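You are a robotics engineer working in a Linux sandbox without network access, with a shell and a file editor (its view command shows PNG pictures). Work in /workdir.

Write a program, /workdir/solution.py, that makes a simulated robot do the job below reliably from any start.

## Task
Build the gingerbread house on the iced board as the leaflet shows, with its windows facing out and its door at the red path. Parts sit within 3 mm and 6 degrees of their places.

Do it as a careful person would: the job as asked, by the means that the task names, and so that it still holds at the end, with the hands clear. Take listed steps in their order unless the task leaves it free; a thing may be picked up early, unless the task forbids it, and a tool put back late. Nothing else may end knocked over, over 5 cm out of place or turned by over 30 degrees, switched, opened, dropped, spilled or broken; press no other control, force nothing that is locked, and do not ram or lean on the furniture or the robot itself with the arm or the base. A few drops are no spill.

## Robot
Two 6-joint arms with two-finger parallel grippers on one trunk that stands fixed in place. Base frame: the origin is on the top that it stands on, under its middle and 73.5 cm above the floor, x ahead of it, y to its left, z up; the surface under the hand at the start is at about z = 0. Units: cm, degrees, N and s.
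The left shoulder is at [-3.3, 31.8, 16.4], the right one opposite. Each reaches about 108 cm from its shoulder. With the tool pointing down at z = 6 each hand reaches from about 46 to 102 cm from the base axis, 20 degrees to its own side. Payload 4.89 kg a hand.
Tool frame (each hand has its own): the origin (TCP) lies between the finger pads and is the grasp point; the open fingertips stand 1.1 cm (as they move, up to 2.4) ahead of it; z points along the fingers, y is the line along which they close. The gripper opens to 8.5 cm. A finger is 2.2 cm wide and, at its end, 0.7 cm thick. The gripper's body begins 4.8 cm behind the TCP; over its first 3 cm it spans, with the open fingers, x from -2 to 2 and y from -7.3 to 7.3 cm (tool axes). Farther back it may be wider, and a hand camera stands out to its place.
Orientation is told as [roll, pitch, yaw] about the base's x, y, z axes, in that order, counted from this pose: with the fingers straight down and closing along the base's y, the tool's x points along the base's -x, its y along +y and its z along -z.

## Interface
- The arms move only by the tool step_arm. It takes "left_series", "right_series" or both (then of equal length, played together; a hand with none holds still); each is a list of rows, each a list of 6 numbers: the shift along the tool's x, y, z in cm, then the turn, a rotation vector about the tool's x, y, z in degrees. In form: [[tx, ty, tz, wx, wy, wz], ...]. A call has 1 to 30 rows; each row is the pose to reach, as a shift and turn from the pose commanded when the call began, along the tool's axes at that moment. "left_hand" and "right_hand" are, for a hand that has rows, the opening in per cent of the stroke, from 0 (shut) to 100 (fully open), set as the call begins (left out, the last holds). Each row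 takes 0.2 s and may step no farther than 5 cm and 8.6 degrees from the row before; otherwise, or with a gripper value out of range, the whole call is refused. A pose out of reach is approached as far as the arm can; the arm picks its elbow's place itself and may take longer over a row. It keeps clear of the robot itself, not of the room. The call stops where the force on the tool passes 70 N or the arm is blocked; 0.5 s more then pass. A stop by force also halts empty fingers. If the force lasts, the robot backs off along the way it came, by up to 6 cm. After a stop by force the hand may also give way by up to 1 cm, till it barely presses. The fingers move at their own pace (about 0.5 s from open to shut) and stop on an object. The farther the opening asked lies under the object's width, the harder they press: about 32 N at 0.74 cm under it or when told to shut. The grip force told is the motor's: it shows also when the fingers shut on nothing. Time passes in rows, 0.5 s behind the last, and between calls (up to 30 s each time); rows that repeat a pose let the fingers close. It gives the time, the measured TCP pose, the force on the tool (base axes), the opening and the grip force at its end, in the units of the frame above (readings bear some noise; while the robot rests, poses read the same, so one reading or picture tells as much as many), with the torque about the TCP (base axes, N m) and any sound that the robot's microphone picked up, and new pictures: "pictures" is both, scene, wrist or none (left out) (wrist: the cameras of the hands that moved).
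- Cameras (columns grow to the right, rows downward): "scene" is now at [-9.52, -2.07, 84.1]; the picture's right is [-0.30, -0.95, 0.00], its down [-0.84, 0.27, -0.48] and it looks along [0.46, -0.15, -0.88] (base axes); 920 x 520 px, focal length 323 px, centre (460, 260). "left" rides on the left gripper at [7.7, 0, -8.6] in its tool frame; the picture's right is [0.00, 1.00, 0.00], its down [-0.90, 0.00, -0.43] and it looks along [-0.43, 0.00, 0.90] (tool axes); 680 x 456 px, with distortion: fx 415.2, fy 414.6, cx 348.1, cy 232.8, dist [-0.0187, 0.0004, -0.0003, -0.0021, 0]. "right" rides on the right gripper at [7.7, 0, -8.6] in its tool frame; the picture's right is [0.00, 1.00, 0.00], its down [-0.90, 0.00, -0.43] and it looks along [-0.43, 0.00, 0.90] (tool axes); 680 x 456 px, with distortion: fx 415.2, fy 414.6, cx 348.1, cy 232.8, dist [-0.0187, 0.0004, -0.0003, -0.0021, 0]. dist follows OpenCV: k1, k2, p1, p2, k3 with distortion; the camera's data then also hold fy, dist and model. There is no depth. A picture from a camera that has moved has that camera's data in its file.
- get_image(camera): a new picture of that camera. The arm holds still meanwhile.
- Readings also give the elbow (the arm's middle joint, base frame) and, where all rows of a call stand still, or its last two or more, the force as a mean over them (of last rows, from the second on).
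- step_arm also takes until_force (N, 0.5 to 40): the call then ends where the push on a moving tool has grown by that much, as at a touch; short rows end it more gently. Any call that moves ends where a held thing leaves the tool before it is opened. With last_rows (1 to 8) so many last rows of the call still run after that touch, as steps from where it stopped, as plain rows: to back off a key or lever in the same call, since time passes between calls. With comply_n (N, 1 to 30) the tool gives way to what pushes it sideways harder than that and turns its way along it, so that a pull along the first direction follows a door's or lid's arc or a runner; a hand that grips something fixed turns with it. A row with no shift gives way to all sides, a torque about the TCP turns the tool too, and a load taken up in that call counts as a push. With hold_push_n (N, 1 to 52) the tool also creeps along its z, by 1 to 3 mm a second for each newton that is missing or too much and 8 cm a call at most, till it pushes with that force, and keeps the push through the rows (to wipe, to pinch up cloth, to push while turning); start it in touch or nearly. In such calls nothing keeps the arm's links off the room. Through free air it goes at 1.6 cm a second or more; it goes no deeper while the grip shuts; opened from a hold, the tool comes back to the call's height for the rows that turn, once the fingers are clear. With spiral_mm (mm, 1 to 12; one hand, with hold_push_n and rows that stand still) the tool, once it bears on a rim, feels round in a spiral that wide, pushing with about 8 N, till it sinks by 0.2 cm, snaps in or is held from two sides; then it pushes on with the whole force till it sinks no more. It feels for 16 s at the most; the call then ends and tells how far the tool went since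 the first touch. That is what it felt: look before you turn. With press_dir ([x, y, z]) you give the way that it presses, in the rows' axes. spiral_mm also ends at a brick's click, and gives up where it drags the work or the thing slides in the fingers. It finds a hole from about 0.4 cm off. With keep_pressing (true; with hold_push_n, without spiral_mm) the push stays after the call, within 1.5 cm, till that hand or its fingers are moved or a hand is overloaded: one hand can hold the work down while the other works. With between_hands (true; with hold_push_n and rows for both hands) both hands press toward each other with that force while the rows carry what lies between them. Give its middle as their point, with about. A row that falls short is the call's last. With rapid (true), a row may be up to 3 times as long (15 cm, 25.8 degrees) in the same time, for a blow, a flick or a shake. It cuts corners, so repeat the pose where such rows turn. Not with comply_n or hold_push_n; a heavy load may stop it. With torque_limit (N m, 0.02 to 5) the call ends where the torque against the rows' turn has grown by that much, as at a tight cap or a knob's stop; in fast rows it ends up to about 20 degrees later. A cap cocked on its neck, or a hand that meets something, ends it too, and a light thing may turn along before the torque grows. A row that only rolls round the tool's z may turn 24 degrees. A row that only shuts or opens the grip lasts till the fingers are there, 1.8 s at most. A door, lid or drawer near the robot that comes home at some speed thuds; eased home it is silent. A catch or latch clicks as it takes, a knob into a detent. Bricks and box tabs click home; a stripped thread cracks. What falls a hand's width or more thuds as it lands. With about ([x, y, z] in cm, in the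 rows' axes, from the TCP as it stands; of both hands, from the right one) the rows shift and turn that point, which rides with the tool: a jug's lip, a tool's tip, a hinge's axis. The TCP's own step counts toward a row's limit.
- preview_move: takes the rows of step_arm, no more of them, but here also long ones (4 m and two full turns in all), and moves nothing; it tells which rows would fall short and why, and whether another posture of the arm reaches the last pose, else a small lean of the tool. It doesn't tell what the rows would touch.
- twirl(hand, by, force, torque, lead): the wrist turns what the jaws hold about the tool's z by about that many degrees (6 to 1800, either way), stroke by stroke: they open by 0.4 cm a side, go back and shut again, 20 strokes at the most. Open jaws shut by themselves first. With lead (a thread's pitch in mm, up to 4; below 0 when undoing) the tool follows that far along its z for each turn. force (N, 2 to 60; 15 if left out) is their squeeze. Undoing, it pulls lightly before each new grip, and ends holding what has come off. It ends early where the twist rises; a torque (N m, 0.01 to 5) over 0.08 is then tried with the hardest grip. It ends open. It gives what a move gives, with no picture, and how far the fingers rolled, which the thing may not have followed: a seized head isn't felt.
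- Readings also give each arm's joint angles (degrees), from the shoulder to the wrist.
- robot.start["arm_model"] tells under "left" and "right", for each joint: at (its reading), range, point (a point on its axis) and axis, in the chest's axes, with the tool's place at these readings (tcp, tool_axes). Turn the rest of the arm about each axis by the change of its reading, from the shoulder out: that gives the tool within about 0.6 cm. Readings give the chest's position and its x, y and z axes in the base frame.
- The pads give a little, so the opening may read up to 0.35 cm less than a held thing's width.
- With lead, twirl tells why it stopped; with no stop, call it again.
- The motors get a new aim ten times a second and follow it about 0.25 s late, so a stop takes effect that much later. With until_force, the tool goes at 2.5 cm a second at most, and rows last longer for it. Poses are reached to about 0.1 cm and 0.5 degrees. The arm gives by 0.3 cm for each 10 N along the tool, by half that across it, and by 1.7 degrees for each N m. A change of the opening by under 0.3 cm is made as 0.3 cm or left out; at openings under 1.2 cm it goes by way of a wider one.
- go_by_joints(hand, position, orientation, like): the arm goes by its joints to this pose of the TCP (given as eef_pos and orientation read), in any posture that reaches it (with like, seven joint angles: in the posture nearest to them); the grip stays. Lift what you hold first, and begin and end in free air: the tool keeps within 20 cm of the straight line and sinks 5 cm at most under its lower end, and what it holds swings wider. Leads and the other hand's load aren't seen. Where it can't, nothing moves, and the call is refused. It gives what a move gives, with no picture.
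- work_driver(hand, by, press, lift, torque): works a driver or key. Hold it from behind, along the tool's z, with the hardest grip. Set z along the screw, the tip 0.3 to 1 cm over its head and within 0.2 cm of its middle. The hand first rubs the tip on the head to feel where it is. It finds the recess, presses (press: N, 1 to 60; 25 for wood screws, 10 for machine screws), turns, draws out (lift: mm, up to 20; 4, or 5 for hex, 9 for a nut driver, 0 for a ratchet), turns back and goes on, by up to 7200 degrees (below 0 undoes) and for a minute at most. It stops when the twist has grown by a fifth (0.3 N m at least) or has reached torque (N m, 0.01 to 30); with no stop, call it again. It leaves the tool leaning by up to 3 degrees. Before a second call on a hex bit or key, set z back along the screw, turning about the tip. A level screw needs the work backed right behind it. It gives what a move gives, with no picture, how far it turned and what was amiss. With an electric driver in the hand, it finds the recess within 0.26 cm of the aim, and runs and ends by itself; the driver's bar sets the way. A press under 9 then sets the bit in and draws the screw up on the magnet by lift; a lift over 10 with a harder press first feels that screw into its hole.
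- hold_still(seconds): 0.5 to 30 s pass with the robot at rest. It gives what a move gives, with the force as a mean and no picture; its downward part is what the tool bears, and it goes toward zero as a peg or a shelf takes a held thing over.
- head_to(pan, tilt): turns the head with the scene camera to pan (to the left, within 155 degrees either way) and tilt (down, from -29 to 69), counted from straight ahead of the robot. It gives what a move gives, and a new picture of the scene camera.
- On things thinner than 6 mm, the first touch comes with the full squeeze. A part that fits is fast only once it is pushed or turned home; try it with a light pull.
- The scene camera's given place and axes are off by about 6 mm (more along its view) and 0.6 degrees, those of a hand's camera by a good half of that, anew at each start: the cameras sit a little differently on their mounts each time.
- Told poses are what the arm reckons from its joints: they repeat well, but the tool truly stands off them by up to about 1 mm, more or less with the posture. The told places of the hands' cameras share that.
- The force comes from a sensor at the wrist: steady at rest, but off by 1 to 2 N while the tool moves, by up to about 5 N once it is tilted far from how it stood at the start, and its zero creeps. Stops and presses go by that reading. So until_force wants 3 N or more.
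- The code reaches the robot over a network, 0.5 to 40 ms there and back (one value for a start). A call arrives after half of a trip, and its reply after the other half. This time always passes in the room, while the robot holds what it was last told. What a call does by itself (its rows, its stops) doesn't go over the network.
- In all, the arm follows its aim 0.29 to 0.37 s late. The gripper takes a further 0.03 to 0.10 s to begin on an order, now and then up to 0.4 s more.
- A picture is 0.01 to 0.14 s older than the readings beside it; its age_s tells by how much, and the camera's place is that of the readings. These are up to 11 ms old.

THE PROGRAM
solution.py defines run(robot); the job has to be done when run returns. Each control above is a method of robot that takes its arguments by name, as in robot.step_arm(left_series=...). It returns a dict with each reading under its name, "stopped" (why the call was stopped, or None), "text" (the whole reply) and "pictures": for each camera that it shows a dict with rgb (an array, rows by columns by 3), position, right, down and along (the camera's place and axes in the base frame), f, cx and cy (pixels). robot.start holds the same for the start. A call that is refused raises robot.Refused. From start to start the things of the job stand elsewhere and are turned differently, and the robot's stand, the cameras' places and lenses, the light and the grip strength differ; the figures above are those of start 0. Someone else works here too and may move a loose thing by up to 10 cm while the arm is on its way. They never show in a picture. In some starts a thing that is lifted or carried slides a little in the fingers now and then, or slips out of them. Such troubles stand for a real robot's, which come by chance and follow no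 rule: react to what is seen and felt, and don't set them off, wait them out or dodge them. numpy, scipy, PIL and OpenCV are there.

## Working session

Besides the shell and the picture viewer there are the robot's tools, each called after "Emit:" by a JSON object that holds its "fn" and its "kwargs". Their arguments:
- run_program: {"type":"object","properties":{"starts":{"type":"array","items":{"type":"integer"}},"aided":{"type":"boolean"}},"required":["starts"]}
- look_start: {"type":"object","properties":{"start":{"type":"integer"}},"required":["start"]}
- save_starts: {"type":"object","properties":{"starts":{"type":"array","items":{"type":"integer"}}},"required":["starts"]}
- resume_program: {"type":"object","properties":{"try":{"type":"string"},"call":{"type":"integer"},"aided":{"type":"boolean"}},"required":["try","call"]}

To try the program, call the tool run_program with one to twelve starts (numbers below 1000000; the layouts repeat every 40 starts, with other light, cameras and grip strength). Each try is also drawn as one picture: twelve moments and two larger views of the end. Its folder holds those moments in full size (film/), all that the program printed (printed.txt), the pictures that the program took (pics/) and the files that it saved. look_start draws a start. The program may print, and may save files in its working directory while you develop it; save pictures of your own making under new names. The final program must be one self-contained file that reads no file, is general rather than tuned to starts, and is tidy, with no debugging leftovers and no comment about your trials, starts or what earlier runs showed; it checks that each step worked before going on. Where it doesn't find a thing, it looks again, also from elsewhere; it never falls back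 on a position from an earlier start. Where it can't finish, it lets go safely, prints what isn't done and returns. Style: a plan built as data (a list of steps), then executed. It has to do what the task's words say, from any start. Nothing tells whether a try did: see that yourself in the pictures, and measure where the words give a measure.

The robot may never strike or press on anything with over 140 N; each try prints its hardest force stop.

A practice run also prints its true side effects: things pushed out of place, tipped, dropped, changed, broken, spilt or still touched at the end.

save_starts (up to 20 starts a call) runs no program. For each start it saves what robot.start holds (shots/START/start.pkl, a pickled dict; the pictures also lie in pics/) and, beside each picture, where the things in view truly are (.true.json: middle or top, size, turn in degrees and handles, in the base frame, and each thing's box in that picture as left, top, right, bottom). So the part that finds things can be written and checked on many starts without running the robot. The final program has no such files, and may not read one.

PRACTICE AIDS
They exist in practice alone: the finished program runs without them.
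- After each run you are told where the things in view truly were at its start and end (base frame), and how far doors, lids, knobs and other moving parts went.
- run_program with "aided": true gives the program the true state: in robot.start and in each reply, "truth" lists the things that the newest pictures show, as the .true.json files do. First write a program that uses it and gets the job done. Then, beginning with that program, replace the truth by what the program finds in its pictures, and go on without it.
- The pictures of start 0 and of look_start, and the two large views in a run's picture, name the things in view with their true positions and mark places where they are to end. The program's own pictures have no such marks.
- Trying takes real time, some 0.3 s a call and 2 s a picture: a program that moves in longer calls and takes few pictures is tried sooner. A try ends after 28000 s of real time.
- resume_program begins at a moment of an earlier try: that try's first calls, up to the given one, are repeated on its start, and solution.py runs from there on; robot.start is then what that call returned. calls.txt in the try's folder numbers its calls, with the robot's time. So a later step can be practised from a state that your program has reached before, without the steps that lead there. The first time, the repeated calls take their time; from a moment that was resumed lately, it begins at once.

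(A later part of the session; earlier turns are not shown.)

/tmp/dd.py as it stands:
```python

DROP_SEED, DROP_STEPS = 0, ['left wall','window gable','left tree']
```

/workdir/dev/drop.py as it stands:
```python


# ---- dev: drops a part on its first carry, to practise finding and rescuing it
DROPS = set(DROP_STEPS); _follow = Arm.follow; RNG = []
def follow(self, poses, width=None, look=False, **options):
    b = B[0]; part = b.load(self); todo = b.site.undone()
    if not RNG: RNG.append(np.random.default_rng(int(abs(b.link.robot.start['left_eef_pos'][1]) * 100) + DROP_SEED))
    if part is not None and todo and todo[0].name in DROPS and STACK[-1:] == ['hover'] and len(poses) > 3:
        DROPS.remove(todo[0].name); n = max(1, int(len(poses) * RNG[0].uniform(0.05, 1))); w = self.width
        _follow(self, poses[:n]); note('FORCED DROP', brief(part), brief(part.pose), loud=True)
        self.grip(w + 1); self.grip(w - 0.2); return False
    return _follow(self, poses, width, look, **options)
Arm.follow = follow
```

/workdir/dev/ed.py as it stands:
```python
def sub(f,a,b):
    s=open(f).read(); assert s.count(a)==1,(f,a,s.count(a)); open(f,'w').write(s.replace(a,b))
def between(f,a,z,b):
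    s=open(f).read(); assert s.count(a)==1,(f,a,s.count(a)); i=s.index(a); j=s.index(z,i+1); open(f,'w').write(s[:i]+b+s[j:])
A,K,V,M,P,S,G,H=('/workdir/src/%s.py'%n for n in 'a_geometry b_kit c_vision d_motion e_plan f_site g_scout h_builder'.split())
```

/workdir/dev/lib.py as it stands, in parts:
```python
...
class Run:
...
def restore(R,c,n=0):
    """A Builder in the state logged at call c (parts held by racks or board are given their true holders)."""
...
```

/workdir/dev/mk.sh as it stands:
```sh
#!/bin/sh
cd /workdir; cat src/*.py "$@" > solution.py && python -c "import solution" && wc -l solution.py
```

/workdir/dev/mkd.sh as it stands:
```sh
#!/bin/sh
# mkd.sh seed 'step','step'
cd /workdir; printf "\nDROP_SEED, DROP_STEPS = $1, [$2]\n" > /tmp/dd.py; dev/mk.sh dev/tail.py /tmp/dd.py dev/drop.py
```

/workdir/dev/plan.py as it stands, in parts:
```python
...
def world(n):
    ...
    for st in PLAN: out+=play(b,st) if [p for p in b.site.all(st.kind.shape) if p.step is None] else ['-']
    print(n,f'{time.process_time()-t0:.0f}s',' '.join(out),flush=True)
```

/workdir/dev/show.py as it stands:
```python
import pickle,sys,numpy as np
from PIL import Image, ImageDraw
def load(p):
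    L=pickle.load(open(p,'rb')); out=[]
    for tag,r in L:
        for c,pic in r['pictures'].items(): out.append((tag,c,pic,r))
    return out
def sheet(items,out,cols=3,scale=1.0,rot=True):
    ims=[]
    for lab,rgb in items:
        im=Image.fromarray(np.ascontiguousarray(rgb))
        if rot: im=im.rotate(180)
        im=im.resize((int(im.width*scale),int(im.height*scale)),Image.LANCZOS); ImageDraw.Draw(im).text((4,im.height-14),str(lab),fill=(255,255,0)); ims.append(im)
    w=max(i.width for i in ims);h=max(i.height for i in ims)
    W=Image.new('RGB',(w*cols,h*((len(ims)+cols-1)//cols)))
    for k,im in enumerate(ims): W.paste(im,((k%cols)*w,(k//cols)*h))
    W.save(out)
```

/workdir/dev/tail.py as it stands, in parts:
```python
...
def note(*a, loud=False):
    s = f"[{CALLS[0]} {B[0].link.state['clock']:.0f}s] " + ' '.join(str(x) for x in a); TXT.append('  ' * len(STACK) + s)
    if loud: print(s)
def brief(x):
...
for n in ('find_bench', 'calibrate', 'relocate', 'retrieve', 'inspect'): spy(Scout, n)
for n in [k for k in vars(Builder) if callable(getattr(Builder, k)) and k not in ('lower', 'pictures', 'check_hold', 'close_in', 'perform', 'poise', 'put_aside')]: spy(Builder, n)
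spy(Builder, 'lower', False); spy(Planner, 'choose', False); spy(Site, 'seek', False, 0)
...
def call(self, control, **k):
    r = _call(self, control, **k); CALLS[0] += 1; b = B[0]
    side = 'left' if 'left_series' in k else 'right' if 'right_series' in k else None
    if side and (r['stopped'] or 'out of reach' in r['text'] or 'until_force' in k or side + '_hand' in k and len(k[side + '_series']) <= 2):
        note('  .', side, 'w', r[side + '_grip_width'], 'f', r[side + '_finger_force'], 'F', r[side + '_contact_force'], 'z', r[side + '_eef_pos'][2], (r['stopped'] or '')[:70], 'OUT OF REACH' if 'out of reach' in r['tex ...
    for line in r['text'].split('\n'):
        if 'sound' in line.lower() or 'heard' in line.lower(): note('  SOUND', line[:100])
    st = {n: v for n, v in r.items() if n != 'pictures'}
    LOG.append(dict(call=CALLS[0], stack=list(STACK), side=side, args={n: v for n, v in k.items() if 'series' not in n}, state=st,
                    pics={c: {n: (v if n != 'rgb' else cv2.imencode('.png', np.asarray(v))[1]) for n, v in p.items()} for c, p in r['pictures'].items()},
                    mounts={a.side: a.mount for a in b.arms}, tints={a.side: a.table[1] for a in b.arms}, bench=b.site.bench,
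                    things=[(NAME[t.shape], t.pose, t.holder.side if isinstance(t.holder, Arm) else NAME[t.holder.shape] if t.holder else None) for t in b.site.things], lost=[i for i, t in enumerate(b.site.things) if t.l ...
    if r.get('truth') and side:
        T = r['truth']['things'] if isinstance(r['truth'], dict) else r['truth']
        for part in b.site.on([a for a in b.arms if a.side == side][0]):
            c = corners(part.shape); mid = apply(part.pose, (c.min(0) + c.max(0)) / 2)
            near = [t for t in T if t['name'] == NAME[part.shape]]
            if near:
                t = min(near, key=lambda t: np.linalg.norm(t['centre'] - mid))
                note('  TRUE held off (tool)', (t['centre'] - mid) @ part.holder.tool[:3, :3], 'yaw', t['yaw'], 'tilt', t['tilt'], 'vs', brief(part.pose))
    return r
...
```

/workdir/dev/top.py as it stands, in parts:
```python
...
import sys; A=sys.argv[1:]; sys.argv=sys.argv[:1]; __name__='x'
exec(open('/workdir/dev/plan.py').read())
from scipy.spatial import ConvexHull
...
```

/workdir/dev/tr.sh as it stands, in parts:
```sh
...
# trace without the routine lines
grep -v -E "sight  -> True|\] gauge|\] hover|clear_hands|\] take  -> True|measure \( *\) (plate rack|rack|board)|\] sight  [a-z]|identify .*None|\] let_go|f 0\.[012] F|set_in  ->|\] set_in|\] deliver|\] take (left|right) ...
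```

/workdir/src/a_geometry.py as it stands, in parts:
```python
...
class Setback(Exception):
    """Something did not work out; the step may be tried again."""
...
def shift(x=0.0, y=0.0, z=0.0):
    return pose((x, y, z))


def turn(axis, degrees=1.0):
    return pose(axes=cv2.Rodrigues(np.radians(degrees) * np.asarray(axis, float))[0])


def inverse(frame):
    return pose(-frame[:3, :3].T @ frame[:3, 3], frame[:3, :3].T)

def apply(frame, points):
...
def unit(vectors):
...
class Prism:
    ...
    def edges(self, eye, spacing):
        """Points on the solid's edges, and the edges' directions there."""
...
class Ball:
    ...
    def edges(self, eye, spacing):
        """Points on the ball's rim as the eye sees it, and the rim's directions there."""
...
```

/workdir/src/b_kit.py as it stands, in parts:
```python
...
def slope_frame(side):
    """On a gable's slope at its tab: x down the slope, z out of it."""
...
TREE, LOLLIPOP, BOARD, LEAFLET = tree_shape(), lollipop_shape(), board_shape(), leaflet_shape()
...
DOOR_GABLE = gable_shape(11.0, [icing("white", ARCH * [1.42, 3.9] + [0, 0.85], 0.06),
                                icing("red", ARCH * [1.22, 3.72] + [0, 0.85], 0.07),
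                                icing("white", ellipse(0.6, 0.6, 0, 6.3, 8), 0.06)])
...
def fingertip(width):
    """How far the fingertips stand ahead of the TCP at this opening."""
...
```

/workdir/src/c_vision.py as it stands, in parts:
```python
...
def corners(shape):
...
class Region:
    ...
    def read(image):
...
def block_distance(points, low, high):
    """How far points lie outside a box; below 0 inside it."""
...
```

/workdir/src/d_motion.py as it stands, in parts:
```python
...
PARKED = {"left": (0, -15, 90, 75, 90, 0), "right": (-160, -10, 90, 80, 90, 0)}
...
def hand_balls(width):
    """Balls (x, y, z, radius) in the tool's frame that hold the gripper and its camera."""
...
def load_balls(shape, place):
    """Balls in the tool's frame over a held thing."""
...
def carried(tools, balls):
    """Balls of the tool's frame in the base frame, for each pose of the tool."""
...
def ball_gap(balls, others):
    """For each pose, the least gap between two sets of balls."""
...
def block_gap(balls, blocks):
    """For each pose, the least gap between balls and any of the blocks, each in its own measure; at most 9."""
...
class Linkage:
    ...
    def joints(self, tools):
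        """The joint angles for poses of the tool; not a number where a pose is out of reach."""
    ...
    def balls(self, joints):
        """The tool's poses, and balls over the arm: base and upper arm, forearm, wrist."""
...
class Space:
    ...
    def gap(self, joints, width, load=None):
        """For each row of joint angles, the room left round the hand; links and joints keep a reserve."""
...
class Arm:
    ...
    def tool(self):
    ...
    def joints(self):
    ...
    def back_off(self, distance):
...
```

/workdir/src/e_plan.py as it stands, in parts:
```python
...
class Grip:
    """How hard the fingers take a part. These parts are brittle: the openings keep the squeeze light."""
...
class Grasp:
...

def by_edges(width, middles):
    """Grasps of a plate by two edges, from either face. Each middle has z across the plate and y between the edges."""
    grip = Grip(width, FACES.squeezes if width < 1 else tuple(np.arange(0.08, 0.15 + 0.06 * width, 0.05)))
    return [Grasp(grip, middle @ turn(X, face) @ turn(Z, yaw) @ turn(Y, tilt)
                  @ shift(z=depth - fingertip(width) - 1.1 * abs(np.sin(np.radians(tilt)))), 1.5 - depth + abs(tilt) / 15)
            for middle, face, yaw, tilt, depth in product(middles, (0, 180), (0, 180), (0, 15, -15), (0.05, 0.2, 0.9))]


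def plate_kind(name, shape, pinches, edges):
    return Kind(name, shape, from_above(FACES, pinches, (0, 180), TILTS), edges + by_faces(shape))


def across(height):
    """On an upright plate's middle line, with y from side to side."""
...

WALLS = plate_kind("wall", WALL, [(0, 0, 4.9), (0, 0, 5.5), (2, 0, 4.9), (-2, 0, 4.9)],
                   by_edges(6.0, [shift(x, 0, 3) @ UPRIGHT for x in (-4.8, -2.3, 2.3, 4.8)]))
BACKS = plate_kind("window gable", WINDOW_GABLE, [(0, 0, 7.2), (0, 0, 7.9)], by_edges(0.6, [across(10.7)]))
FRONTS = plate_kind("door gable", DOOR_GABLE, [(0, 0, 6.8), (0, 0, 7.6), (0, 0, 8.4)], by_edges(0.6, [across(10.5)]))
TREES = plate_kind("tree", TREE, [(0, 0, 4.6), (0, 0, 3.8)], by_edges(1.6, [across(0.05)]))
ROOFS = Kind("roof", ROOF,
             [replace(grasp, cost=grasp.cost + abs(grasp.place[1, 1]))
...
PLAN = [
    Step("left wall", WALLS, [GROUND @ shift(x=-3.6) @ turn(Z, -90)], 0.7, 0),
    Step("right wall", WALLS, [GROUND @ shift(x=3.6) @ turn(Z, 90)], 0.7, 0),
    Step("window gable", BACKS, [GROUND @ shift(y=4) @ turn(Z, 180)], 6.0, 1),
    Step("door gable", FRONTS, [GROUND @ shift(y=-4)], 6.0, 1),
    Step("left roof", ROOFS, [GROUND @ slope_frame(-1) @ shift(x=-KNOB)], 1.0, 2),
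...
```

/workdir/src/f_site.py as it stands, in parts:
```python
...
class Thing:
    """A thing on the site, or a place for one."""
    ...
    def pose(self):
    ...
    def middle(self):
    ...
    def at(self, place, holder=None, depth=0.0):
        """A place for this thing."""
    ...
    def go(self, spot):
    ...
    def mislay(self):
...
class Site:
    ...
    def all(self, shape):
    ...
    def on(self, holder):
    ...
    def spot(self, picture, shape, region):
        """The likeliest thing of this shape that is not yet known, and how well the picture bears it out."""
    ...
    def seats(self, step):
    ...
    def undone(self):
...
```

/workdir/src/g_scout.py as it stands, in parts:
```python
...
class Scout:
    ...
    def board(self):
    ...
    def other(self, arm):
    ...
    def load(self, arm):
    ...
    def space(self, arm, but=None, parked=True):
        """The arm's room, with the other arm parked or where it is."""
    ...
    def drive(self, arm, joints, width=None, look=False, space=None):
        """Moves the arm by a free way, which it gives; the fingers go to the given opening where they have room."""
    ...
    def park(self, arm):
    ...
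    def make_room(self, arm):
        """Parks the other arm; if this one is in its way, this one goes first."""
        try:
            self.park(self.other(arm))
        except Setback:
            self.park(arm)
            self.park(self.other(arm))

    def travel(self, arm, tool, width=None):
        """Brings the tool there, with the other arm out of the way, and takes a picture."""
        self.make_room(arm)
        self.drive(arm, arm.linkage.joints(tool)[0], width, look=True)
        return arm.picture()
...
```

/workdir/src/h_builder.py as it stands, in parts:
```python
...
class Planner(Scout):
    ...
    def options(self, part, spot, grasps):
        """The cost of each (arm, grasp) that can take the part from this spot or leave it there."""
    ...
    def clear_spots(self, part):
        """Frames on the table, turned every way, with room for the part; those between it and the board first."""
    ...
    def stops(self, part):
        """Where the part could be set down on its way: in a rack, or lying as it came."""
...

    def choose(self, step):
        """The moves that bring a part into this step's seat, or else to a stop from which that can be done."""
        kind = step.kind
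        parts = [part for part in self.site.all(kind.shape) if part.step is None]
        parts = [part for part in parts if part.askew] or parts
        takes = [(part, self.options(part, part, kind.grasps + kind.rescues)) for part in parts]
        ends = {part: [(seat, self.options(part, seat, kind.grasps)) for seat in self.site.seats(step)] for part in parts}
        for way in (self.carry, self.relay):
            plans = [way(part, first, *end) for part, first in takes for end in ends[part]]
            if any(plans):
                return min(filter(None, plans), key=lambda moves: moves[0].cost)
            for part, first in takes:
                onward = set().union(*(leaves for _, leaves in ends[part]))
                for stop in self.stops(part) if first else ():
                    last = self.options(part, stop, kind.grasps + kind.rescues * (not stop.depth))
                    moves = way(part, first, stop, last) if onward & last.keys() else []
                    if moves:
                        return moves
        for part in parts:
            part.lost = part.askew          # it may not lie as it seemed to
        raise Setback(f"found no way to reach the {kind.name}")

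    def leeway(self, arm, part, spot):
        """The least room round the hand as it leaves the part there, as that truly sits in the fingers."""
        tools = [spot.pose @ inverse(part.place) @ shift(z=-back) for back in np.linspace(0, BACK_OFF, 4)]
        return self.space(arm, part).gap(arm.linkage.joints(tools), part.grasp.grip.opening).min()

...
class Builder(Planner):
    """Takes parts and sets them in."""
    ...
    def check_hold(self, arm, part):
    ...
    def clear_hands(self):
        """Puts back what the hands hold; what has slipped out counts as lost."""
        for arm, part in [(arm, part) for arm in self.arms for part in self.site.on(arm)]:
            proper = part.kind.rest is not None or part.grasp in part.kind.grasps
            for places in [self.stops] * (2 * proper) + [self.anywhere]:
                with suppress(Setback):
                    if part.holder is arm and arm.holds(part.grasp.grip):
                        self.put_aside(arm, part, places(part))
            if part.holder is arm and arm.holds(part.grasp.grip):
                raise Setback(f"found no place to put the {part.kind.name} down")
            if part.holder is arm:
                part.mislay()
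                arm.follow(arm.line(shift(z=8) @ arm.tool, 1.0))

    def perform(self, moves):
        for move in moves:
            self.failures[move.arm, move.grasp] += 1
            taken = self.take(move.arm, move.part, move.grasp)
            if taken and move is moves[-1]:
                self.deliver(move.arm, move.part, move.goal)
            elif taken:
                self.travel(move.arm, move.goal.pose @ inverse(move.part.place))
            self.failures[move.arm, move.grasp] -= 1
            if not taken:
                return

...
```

View /tmp/a.png

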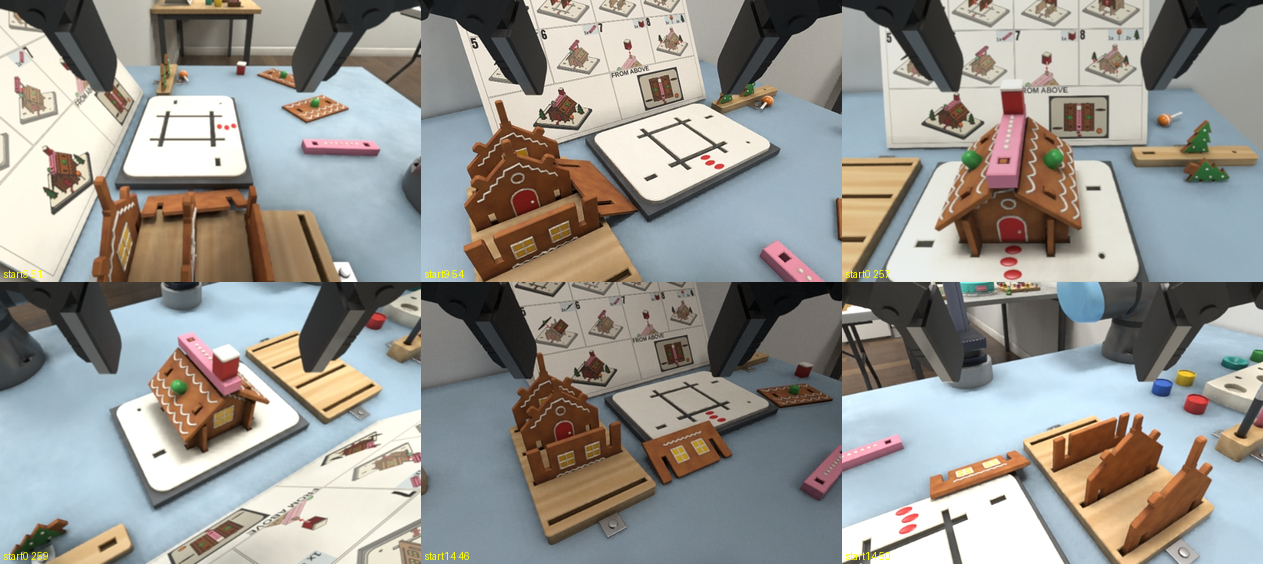

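```bash
cd /workdir && for d in runs/*/; do f=$d/trace.txt; [ -f $f ] || continue; case $d in runs/035*|runs/02[3-9]*|runs/03[0-3]*) continue;; esac; grep -E "held thing left|slipped out" -A3 $f | grep -E "TRUE|left the tool" | head -2 | sed "s#^ *#${d:5:11} #" | cut -c1-135; done 2>/dev/null | sed 's/stopped in row/row/; s/: the held thing.*//; s/held off (tool)//' | head -50
```

```text
013_start15 [117 380s]   . right w 1.35 f 0.4 F [1.2, -0.9, 1.4] z 15.63 row 9 (right hand)
013_start15 [117 380s]   TRUE  [ 4.23 -1.83  6.44] yaw 91.0 tilt 48 vs <41.59,-8.03,12.36 h90.9 t40.0>
014_start0/ [56 180s]   . right w 0.2 f 0.1 F [0.6, 0.0, -0.5] z 10.65 row 5 (right hand)
014_start0/ [56 180s]   TRUE  [ 0.43 -0.12  1.41] yaw -1.0 tilt 0 vs <38.18,-18.90,2.87 h-0.5 t0.5>
014_start13 [142 443s]   . right w 0.95 f 0.0 F [-1.8, -1.2, 0.0] z 33.15 row 25 (right hand)
014_start13 [142 443s]   TRUE  [-27.54   4.15   8.92] yaw 86.0 tilt 40 vs <19.13,-16.12,30.19 h-40.1 t28.8>
014_start3/ [63 214s]   . right w 0.19 f 0.1 F [-0.6, 0.5, 0.2] z 19.54 row 6 (right hand)
014_start3/ [63 214s]   TRUE  [ 0.85 -1.15 14.48] yaw -88.0 tilt 90 vs <30.86,8.82,13.21 h-81.0 t5.2>
014_start6/ [159 480s]   . right w 1.03 f 0.0 F [0.3, -0.9, -1.2] z 5.37 row 5 (right hand)
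014_start6/ [159 480s]   TRUE  [-0.74 -0.02  1.9 ] yaw -136.0 tilt 0 vs <22.17,-28.74,2.02 h-137.6 t0.5>
014_start8/ [192 568s]   . right w 0.95 f 0.4 F [-1.0, 0.4, 2.8] z 12.39 row 6 (right hand)
014_start8/ [192 568s]   TRUE  [0.11 0.29 0.17] yaw -91.0 tilt 41 vs <38.69,-40.85,8.43 h-92.3 t40.3>
022_start0/ [181 498s]   . right w 1.48 f 0.1 F [0.4, -0.1, 0.0] z 15.36 row 9 (right hand)
022_start0/ [181 498s]   TRUE  [-0.24 -3.7  11.53] yaw 109.0 tilt 0 vs <34.30,-37.81,12.01 h124.6 t13.8>
022_start15 [177 540s]   . left w 1.47 f 1.7 F [0.7, -1.2, 0.0] z 3.39 row 2 (left hand)
022_start3/ [112 340s]   . left w 1.57 f 0.5 F [0.0, -0.6, 0.5] z 3.1 row 2 (left hand)
022_start8/ [152 453s]   . right w 1.56 f 2.1 F [-0.3, 0.0, 1.1] z 14.03 row 18 (right hand)
022_start8/ [152 453s]   TRUE  [ 0.22 -0.05  0.22] yaw -96.0 tilt 41 vs <38.28,-43.46,11.03 h-93.7 t39.5>
034_start13 [121 384s]   . left w 1.33 f 0.0 F [-0.1, 0.4, -0.4] z 6.08 row 6 (left hand)
034_start13 [121 384s]   TRUE  [0.02 0.4  2.92] yaw -169.0 tilt 0 vs <30.01,-40.51,2.91 h-168.7 t0.1>
034_start3/ [35 132s]   . right w 0.45 f 0.0 F [-0.3, 0.6, 0.0] z 11.24 row 22 (right hand)
034_start3/ [35 132s]   TRUE  [-0.26 -0.89  3.37] yaw 179.0 tilt 18 vs <34.94,-6.11,5.07 h179.7 t0.2>
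```

```bash
cd /workdir && cat > /tmp/t.py <<'E'
exec(open('/workdir/dev/lib.py').read())
R=Run('035_start14'); b=restore(R,187); l,r=b.arms; part=b.site.on(l)[0]
print(l.joints,r.joints,l.tool[:3,3],r.tool[:3,3], l.tool[:3,2], r.tool[:3,2])
sp=b.space(r,None,False)
def parts(q):
    tools,upper,fore,wrist=r.linkage.balls(np.atleast_2d(q)); hand=carried(tools,hand_balls(r.width)); links=np.hstack([upper[:,10:],fore,wrist])
    return np.round([block_gap(hand,sp.blocks),block_gap(links,sp.blocks)-1,ball_gap(np.hstack([upper[:,5:],fore,wrist,hand]),sp.rest)-1.4,ball_gap(np.hstack([wrist,hand]),upper[:,:15])-2.3,ball_gap(hand,fore)-2.3,sp.gap(q,r.width)],1).ravel()
for d in (0,3,6,10,15): print(d,parts(r.linkage.joints(r.tool@shift(z=-d))),parts(r.linkage.joints(shift(z=d)@r.tool)))
print(parts(np.array(PARKED['right'],float)))
for s in np.linspace(0,1,12): print(round(s,2),parts(r.joints+s*(np.array(PARKED['right'])-r.joints)))
E
python /tmp/t.py
```

```text
[  57.74    32.664  112.793  189.517   78.226 -116.907] [-38.876 -15.727 133.954  79.493  65.455 -62.621] [ 27.23 -25.99   9.81] [ 33.99 -34.44  15.33] [ 0.191 -0.685 -0.703] [-0.182  0.681 -0.71 ]
0 [7.6 8.  0.6 7.8 8.4 0.6] [7.6 8.  0.6 7.8 8.4 0.6]
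3 [9.  8.  0.4 8.3 8.3 0.4] [9.  8.  0.6 8.2 8.4 0.6]
6 [9.  8.  0.2 9.2 8.2 0.2] [9.  8.  0.6 9.1 8.4 0.6]
10 [ 9.   8.   0.1 11.1  8.1  0.1] [ 9.   8.   0.6 11.   8.4  0.6]
15 [ 9.   8.   0.  14.1  8.   0. ] [ 9.   8.   0.6 12.8  8.4  0.6]
[ 9.   8.  20.  28.1  6.4  2.6]
0.0 [7.6 8.  0.6 7.8 8.4 0.6]
0.09 [9.  8.  0.  9.9 8.3 0. ]
0.18 [ 9.   8.   0.7 12.2  8.1  0.7]
0.27 [ 9.   8.   2.5 14.7  7.9  2.5]
0.36 [ 9.   8.   4.9 17.3  7.7  4.9]
0.45 [ 9.   8.   7.7 20.1  7.6  7.6]
0.55 [ 9.   8.  10.5 22.3  7.4  7.4]
0.64 [ 9.   8.  12.9 24.   7.2  7.2]
0.73 [ 9.   8.  14.8 25.4  7.   7. ]
0.82 [ 9.   8.  16.7 26.8  6.8  6.8]
0.91 [ 9.   8.  18.4 27.5  6.6  6.3]
1.0 [ 9.   8.  20.  28.1  6.4  2.6]
```

```bash
cd /workdir && python - <<'E'
exec(open('/workdir/dev/ed.py').read())
between(P,"def by_edges(width, middles):","def plate_kind(",'''def by_edges(width, middles):
    """Grasps of a plate by two edges, from either face. Each middle has z across the plate and y between the edges."""
    grip = Grip(width, (0.25, 0.4, 0.55, 0.7), 6)
    return [Grasp(grip, middle @ turn(X, face) @ turn(Z, yaw) @ turn(Y, tilt)
                  @ shift(z=depth - fingertip(width) - 1.1 * abs(np.sin(np.radians(tilt)))),
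                  2 - 2 * depth + abs(tilt) / 4 + 0.5 * np.abs(middle[:2, 3]).sum())
            for middle, face, yaw, tilt, depth
            in product(middles, (0, 180), (0, 180), (0, 8, -8, 16, -16), (0.05, 0.2, 0.9))]


''')
sub(P,"for x in (-4.8, -2.3, 2.3, 4.8)]))","for x in (-4.8, -2.3, 0, 2.3, 4.8)]))")
sub(P,'''TREES = plate_kind("tree", TREE, [(0, 0, 4.6), (0, 0, 3.8)], by_edges(1.6, [across(0.05)]))''',
'''TREES = plate_kind("tree", TREE, [(0, 0, 4.6), (0, 0, 3.8)],
                   by_edges(1.6, [across(0.05)]) + by_edges(4.2, [across(1.6)]) + by_edges(3.35, [across(3.15)]))''')
sub(G,'''        except Setback:
            self.park(arm)
            self.park(self.other(arm))
''','''        except Setback:
            if self.load(arm) is None:
                self.park(arm)
            else:
                homeward = unit((arm.linkage.shoulder - arm.tool[:3, 3]) * [1, 1, 0])
                self.drive(arm, arm.linkage.joints(pose(12 * homeward + 10 * Z) @ arm.tool)[0])
            self.park(self.other(arm))
''')
sub(H,'''                self.travel(move.arm, move.goal.pose @ inverse(move.part.place))
''','''                self.travel(move.arm, move.goal.pose @ inverse(move.part.place))
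                self.check_hold(move.arm, move.part)
''')
between(H,"    def choose(self, step):","    def leeway(",'''    def moves(self, step, parts):
        """The moves that bring one of the parts into this step's seat, or else to a stop from which that can be done."""
        kind = step.kind
        takes = [(part, self.options(part, part, kind.grasps + kind.rescues)) for part in parts]
        ends = {part: [(seat, self.options(part, seat, kind.grasps)) for seat in self.site.seats(step)] for part in parts}
        for way in (self.carry, self.relay):
            plans = [way(part, first, *end) for part, first in takes for end in ends[part]]
            if any(plans):
                return min(filter(None, plans), key=lambda moves: moves[0].cost)
            for part, first in takes:
                onward = set().union(*(leaves for _, leaves in ends[part]))
                for stop in self.stops(part) if first else ():
                    last = self.options(part, stop, kind.grasps + kind.rescues * (not stop.depth))
                    moves = way(part, first, stop, last) if onward & last.keys() else []
                    if moves:
                        return moves
        return []

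    def choose(self, step):
        """The next moves for this step; a part that lies askew is taken first, if it can be."""
        parts = [part for part in self.site.all(step.kind.shape) if part.step is None]
        for askew in (True, False):
            moves = self.moves(step, [part for part in parts if part.askew == askew])
            if moves:
                return moves
        for part in parts:
            part.lost = part.askew          # it may not lie as it seemed to
        raise Setback(f"found no way to reach the {step.kind.name}")

''')
E
sed -i "s/'perform', 'poise', 'put_aside')/'perform', 'poise', 'put_aside')/" dev/tail.py
cat > dev/flat.py <<'E'
# flat.py kind count layouts... : can the planner rescue a plate that lies flat at random spots?
import sys; A=sys.argv[1:]; sys.argv=sys.argv[:1]; __name__='x'
exec(open('/workdir/dev/plan.py').read())
rng=np.random.default_rng(0)
for n in map(int,A[2:]):
    b=world(n); st=[s for s in PLAN if A[0] in s.name][0]
    for s in PLAN[:PLAN.index(st)]:
        ps=[p for p in b.site.all(s.kind.shape) if p.step is None]
        if ps: ps[0].go(b.site.seats(s)[0]); ps[0].step=s
    parts=[p for p in b.site.all(st.kind.shape) if p.step is None]; part=parts[0]; a,z=part.middle,(b.board.pose@st.seats[0])[:3,3]; out=[]; t0=time.process_time()
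    solid=[(lo,hi,t.pose@f,1) for t in b.site.things if t is not part for lo,hi,f in t.shape.blocks]; cs=corners(part.shape)
    while len(out)<int(A[1]):
        c=a+rng.uniform(0,1.1)*(z-a)+rng.normal(0,6,3); P=turn(Z,rng.uniform(0,360))@turn(X,rng.choice([90,-90]))@pose(-cs.mean(0))
        on=block_distance(apply(inverse(b.board.pose),np.r_[c[:2],1]),np.array([-12,-8.5,-9]),np.array([12,8.5,9]))<0
        P=shift(c[0],c[1],.33+2.1*on)@P; balls=load_balls(part.shape,P); balls[:,2]+=.1; balls[:,3]=0
        if min(block_distance(apply(inverse(f),balls[:,:3]),lo,hi).min() for lo,hi,f,_ in solid)<0.02: continue
        part.go(Thing(part.shape,P,askew=True)); m=b.moves(st,[part]); tk=b.options(part,part,st.kind.grasps+st.kind.rescues)
        out.append(('B' if on else '')+(f"{'RS'[m[-1].goal.holder is not b.board]}{m[0].cost:.0f}" if m else f'X{len(tk)}'))
    print(n,' '.join(out),f'{time.process_time()-t0:.0f}s',flush=True)
E
for k in 'left wall' 'window' ; do echo $k; timeout 280 python dev/flat.py "$k" 10 0 9 2 8; done > /tmp/l1.txt 2>&1 & for k in 'door' 'left tree'; do echo $k; timeout 280 python dev/flat.py "$k" 10 0 9 2 8; done > /tmp/l2.txt 2>&1; wait; cat /tmp/l1.txt /tmp/l2.txt
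```

```text
left wall
0 BR5 R3 BR5 BR5 BR5 BR5 BR5 BR5 R3 BR5 41s
9 BS5 BR4 BS5 BR7 BS5 BS5 BS5 BS5 BS5 BR7 22s
2 BR5 BR5 BR5 BR5 BR4 BR5 BR5 BR5 BR5 BR5 39s
8 R6 BR5 BR5 BR5 BR4 BR3 BR5 BR3 BR5 BR5 30s
window
0 BX32 BX32 BX0 BX32 BX40 BX40 BX32 BX0 BX40 BX0 9s
9 BX14 BX30 BX28 BX20 BX18 BX4 BX20 BX12 BX6 BX0 4s
2 BX36 BX40 X0 BX13 BX12 BX0 BX0 BX0 BX40 X36 7s
8 BX32 BX0 BX20 BX0 BX14 BX12 BX0 BX4 BX46 BX20 5s
door
0 BX40 BX52 BX0 BX0 BX40 BX0 BX40 BX32 BX40 BX26 14s
9 BX14 BX10 X0 BX0 BX12 BX16 BX24 BX2 BX0 BX12 5s
2 BX40 BX0 BX32 BX0 BX0 BX9 BX40 X2 BX60 BX16 10s
8 BX60 BX0 BX0 BX30 BX16 BX0 BX0 BX28 BX0 X32 8s
left tree
0 R1 BR2 BR3 R1 BR3 BX0 BR5 R1 BR5 BR6 44s
9 BX0 X0 BR4 BR4 X0 BX0 BX0 BR4 R2 X0 12s
2 R1 R1 R1 BR3 R7 R1 BR3 R1 BR3 BR3 52s
8 BR3 BR3 BX0 BX0 BR3 BR6 R3 BR6 BX0 BX0 26s
```

```bash
cd /workdir && python - <<'E'
exec(open('/workdir/dev/ed.py').read())
sub(H,"last = self.options(part, stop, kind.grasps + kind.rescues * (not stop.depth))","last = self.options(part, stop, kind.grasps + kind.rescues)")
sub(H,'''            proper = part.kind.rest is not None or part.grasp in part.kind.grasps
            for places in [self.stops] * (2 * proper) + [self.anywhere]:''','''            for places in (self.stops, self.stops, self.anywhere):''')
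sub(P,'''by_edges(0.6, [across(10.7)]))''','''by_edges(0.6, [across(10.7)]) + BY_TABS)''')
sub(P,'''FRONTS = plate_kind("door gable", DOOR_GABLE, [(0, 0, 6.8), (0, 0, 7.6), (0, 0, 8.4)], by_edges(0.6, [across(10.5)]))''',
'''FRONTS = plate_kind("door gable", DOOR_GABLE, [(0, 0, 6.8), (0, 0, 7.6), (0, 0, 8.4)],
                    by_edges(0.6, [across(10.5)]) + BY_TABS)''')
sub(P,"\nWALLS = plate_kind(",'''BY_TABS = by_edges(1.2, [slope_frame(side) @ pose(1.25 * Z, np.c_[Z, X, Y]) for side in (1, -1)])

WALLS = plate_kind(''')
E
for k in 'window' ; do echo $k; timeout 500 python dev/flat.py "$k" 10 0 9 2 8; done > /tmp/l1.txt 2>&1 & for k in 'door' ; do echo $k; timeout 500 python dev/flat.py "$k" 10 0 9 2 8; done > /tmp/l2.txt 2>&1; wait; cat /tmp/l1.txt /tmp/l2.txt
```

```text
window
0 BR10 BS5 BR9 BR9 BR9 BR8 BR11 BX0 BR8 BS7 29s
9 BR7 BX42 BX48 BX37 BR9 BX22 BR11 BS8 BS12 BR11 12s
2 BR9 BR9 X0 BS10 BR9 BX0 BR9 BR9 BS11 R7 20s
8 BR9 BX16 BS7 BR11 BS5 BS7 BR9 BR11 BR8 BR12 22s
door
0 BR7 BX130 BX0 BR8 BR7 BR9 BS6 BR7 BS6 BR9 31s
9 BR9 BR10 R7 BS8 BR9 BS7 BR8 BS8 BS8 BS6 16s
2 BR8 BS7 BR8 BS9 BR9 BR9 BS4 S6 BS2 BR9 36s
8 BX130 BR9 BR10 BR7 BR9 BR10 BS5 BS5 BR9 S2 28s
```

```bash
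cd /workdir && cat > dev/topple.py <<'E'


# ---- dev: lets a part topple over on the table on its first carry, to practise rescuing it
DROPS = set(DROP_STEPS); _hover = Builder.hover; RNG = np.random.default_rng(DROP_SEED)
def hover(self, arm, part, seat):
    todo = self.site.undone()
    if todo and todo[0].name in DROPS:
        DROPS.remove(todo[0].name); way = X if part.kind.rest is None else Y; lean = RNG.choice([-1, 1]) * (40 if part.kind.rest is None else 60)
        spots = [part.at(shift(z=0.8 if part.kind.rest is None else 3) @ spot @ turn(way, lean)) for spot in self.clear_spots(part)]
        spots = [s for s in spots if self.leeway(arm, part, s) > 1]; spot = spots[RNG.integers(min(len(spots), 20))]
        self.travel(arm, spot.pose @ inverse(part.place)); w = arm.width; note('FORCED TOPPLE', brief(part), brief(part.pose), loud=True)
        arm.grip(w + 3); arm.back_off(7); part.go(spot); part.mislay(); raise Setback('toppled')
    return _hover(self, arm, part, seat)
Builder.hover = hover
E
sed -i 's#dev/drop.py#dev/${3:-drop}.py#' dev/mkd.sh; dev/mkd.sh 0 "'left wall','window gable','door gable','left tree'" topple
```

```text
2341 solution.py
```

Emit:
{"fn": "run_program", "kwargs": {"starts": [54,49,42], "aided": true}}

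```text
start 54: the program ran to its end; ended at 743 s after 244 calls; force stops 0; side effects: house back is still touched; picture: runs/036_start54/film.png
truly, at the start (base frame, cm): iced stone board middle [39.8, -16.1, 1.1], turned -92.0 degrees; gingerbread wall middle [28.5, 6.5, 3.4], turned -90.0 degrees; gingerbread wall middle [34.5, 6.5, 3.4], turned -90.0 degrees; door gable middle [40.5, 6.5, 5.9], turned -90.0 degrees; window gable middle [46.5, 6.5, 6.6], turned -90.0 degrees; gingerbread roof middle [32.8, -37.2, 1.1], turned 162.0 degrees; pink ridge wafer middle [18.2, -21.1, 0.8], turned -173.0 degrees; red chimney middle [37.4, -47.7, 1.5], turned -11.0 degrees; biscuit tree middle [48.5, -40.5, 3.7], turned -90.0 degrees; biscuit tree middle [48.5, -33.7, 3.7], turned -90.0 degrees; orange lollipop middle [59.8, -44.1, 1.2], turned -7.0 degrees; gingerbread leaflet middle [61.8, -14.4, 13.3], turned -90.0 degrees; black round brush middle [43.0, 26.0, 6.9], turned -90.0 degrees; pink round brush middle [43.0, 31.0, 6.9], turned -90.0 degrees
truly, at the end (base frame, cm): iced stone board middle [39.8, -16.1, 1.1], turned -92.0 degrees; gingerbread wall middle [39.9, -12.6, 4.4], turned 178.0 degrees; gingerbread wall middle [39.7, -19.8, 4.4], turned -2.0 degrees; door gable middle [40.5, 6.5, 5.9], turned -90.0 degrees; window gable middle [46.5, 6.5, 10.8], turned -90.0 degrees; gingerbread roof middle [20.3, -39.0, 1.1], turned -156.0 degrees; gingerbread roof middle [32.8, -37.2, 1.1], turned 162.0 degrees; pink ridge wafer middle [18.2, -21.1, 0.8], turned -173.0 degrees; red chimney middle [37.4, -47.7, 1.5], turned -11.0 degrees; biscuit tree middle [48.5, -40.5, 3.7], turned -90.0 degrees; biscuit tree middle [48.5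, -33.7, 3.7], turned -90.0 degrees; orange lollipop middle [59.8, -44.1, 1.2], turned -7.0 degrees; black round brush middle [43.0, 26.0, 6.9], turned -90.0 degrees; pink round brush middle [43.0, 31.0, 6.9], turned -90.0 degrees; gingerbread leaflet middle [61.8, -14.4, 13.3], turned -90.0 degrees; red paint pot middle [33.0, 31.5, 1.2], turned -90.0 degrees
[38 134s] FORCED TOPPLE wall <18.05,7.28,0.80 h90.2 t40.0>
left wall: toppled.
left wall: the fingers found no hold on the wall.
left wall: the fingers found no hold on the wall.
left wall: the fingers found no hold on the wall.
left wall: the fingers found no hold on the wall.
left wall: the fingers found no hold on the wall.
t_in(arm, part, goal)
  File "solution.py", line 2250, in w
    try: r = f(*a, **k)
             ~^^^^^^^^^
  File "solution.py", line 2100, in set_in
    self.hover(arm, part, seat)
    ~~~~~~~~~~^^^^^^^^^^^^^^^^^
  File "solution.py", line 2337, in hover
    spots = [s for s in spots if self.leeway(arm, part, s) > 1]; spot = spots[RNG.integers(min(len(spots), 20))]
                                                                              ~~~~~~~~~~~~^^^^^^^^^^^^^^^^^^^^^
  File "numpy/random/_generator.pyx", line 677, in numpy.random._generator.Generator.integers
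  File "numpy/random/_bounded_integers.pyx", line 1334, in numpy.random._bounded_integers._rand_int64
ValueError: high <= 0

calls 244 clock 742.8 cpu 75

start 49: the program ran to its end; ended at 167 s after 42 calls; force stops 0; side effects: house wall0 is still touched; picture: runs/036_start49/film.png
truly, at the start (base frame, cm): iced stone board middle [42.1, -56.9, 1.1], turned -89.0 degrees; gingerbread wall middle [28.5, -33.5, 3.4], turned -90.0 degrees; gingerbread wall middle [34.5, -33.5, 3.4], turned -90.0 degrees; door gable middle [40.5, -33.5, 5.9], turned -90.0 degrees; window gable middle [46.5, -33.5, 6.6], turned -90.0 degrees; gingerbread roof middle [19.6, -83.0, 1.1], turned -138.0 degrees; gingerbread roof middle [17.1, -67.1, 1.1], turned 118.0 degrees; red chimney middle [30.1, -86.5, 1.5], turned -107.0 degrees; biscuit tree middle [48.5, -80.5, 3.7], turned -90.0 degrees; biscuit tree middle [48.5, -73.7, 3.7], turned -90.0 degrees; orange lollipop middle [44.5, -81.2, 1.1], turned 20.0 degrees; pink round brush middle [43.0, -9.0, 6.9], turned -90.0 degrees; black round brush middle [43.0, -14.0, 6.9], turned -90.0 degrees; red paint pot middle [33.0, -8.5, 1.2], turned -90.0 degrees; paint set leaflet middle [62.9, 10.0, 13.3], turned -90.0 degrees; paint stand middle [38.2, 10.0, 1.5], turned -90.0 degrees
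truly, at the end (base frame, cm): iced stone board middle [42.1, -56.9, 1.1], turned -89.0 degrees; gingerbread wall middle [28.5, -33.5, 7.6], turned -90.0 degrees; gingerbread wall middle [34.5, -33.5, 3.4], turned -90.0 degrees; door gable middle [40.5, -33.5, 5.9], turned -90.0 degrees; window gable middle [46.5, -33.5, 6.6], turned -90.0 degrees; gingerbread roof middle [17.1, -67.1, 1.1], turned 118.0 degrees; pink ridge wafer middle [18.2, -53.1, 0.8], turned -92.0 degrees; red chimney middle [30.1, -86.5, 1.5], turned -107.0 degrees; biscuit tree middle [48.5, -80.5, 3.7], turned -90.0 degrees; biscuit tree middle [48.5, -73.7, 3.7], turned -90.0 degrees; orange lollipop middle [44.5, -81.2, 1.1], turned 20.0 degrees; black round brush middle [43.0, -14.0, 6.9], turned -90.0 degrees; blue paint pot middle [25.5, -8.5, 1.2], turned -90.0 degrees; red paint pot middle [33.0, -8.5, 1.2], turned -90.0 degrees; pink round brush middle [43.0, -9.0, 6.9], turned -90.0 degrees; yellow paint pot middle [25.0, -0.5, 1.2], turned -90.0 degrees
t_in(arm, part, goal)
  File "solution.py", line 2250, in w
    try: r = f(*a, **k)
             ~^^^^^^^^^
  File "solution.py", line 2100, in set_in
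    self.hover(arm, part, seat)
    ~~~~~~~~~~^^^^^^^^^^^^^^^^^
  File "solution.py", line 2337, in hover
    spots = [s for s in spots if self.leeway(arm, part, s) > 1]; spot = spots[RNG.integers(min(len(spots), 20))]
                                                                              ~~~~~~~~~~~~^^^^^^^^^^^^^^^^^^^^^
  File "numpy/random/_generator.pyx", line 677, in numpy.random._generator.Generator.integers
  File "numpy/random/_bounded_integers.pyx", line 1334, in numpy.random._bounded_integers._rand_int64
ValueError: high <= 0

calls 42 clock 167.4 cpu 24

start 42: the program ran to its end; ended at 354 s after 110 calls; force stops 0; side effects: house wall0 is still touched; picture: runs/036_start42/film.png
truly, at the start (base frame, cm): iced stone board middle [35.4, -19.1, 1.1], turned 91.0 degrees; gingerbread wall middle [28.5, 11.5, 3.4], turned -90.0 degrees; gingerbread wall middle [34.5, 11.5, 3.4], turned -90.0 degrees; door gable middle [40.5, 11.5, 5.9], turned -90.0 degrees; window gable middle [46.5, 11.5, 6.6], turned -90.0 degrees; gingerbread roof middle [18.8, -15.5, 1.1], turned 169.0 degrees; pink ridge wafer middle [16.8, -26.8, 0.8], turned 86.0 degrees; red chimney middle [28.6, -2.5, 1.5], turned -41.0 degrees; biscuit tree middle [48.5, -35.5, 3.7], turned -90.0 degrees; biscuit tree middle [48.5, -28.7, 3.7], turned -90.0 degrees; orange lollipop middle [52.8, -37.4, 1.2], turned 74.0 degrees; gingerbread leaflet middle [62.9, -11.1, 13.3], turned -89.0 degrees; black round brush middle [43.0, 31.0, 6.9], turned -90.0 degrees; pink round brush middle [43.0, 36.0, 6.9], turned -90.0 degrees
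truly, at the end (base frame, cm): iced stone board middle [35.4, -19.1, 1.1], turned 91.0 degrees; gingerbread wall middle [37.9, -36.0, 7.9], turned -2.0 degrees; gingerbread wall middle [34.5, 11.5, 3.4], turned -90.0 degrees; door gable middle [40.5, 11.5, 5.9], turned -90.0 degrees; window gable middle [46.5, 11.5, 6.6], turned -90.0 degrees; gingerbread roof middle [20.9, -38.6, 1.1], turned -83.0 degrees; gingerbread roof middle [18.8, -15.5, 1.1], turned 169.0 degrees; pink ridge wafer middle [16.8, -26.8, 0.8], turned 86.0 degrees; red chimney middle [28.6, -2.5, 1.5], turned -41.0 degrees; biscuit tree middle [48.5, -35.5, 3.7], turned -90.0 degrees; orange lollipop middle [52.8, -37.4, 1.2], turned 74.0 degrees; gingerbread leaflet middle [62.9, -11.1, 13.3], turned -89.0 degrees
[39 150s] FORCED TOPPLE wall <14.70,14.84,0.89 h44.7 t40.3>
left wall: toppled.
left wall: the fingers found no hold on the wall.
left wall: the wall slipped out of the fingers.
left wall: found no free way for the right arm.
left wall: found no place to put the wall down.
left wall: found no place to put the wall down.
left wall: found no place to put the wall down.
left wall: found no place to put the wall down.
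left wall: found no place to put the wall down.
left wall: found no place to put the wall down.
left wall: found no place to put the wall down.
left wall: found no place to put the wall down.
Not done: left wall, right wall, window gable, door gable, left roof, right roof, ridge wafer, chimney, left tree, right tree, lollipop.
While withdrawing: found no place to put the wall down.
VERDICT ['left wall off 13.97 tilt 46 yaw 3', 'right wall off 20.95 tilt 46 yaw 177', 'window gable off 34.21 tilt 0 yaw 1', 'door gable off 30.55 tilt 0 yaw 179', 'left roof off 19.97 tilt 40 yaw 102', 'right roof off 18.29 tilt 40 yaw 78', 'ridge wafer off 22.89 tilt 0 yaw 5', 'chimney off 21.01 tilt 0 yaw 42', 'left tree off 8.50 tilt 0 yaw 1', 'right tree off 24.70 tilt 0 yaw 1', 'lollipop off 29.53 tilt 95 yaw 0']
calls 110 clock 354.3 cpu 53
```

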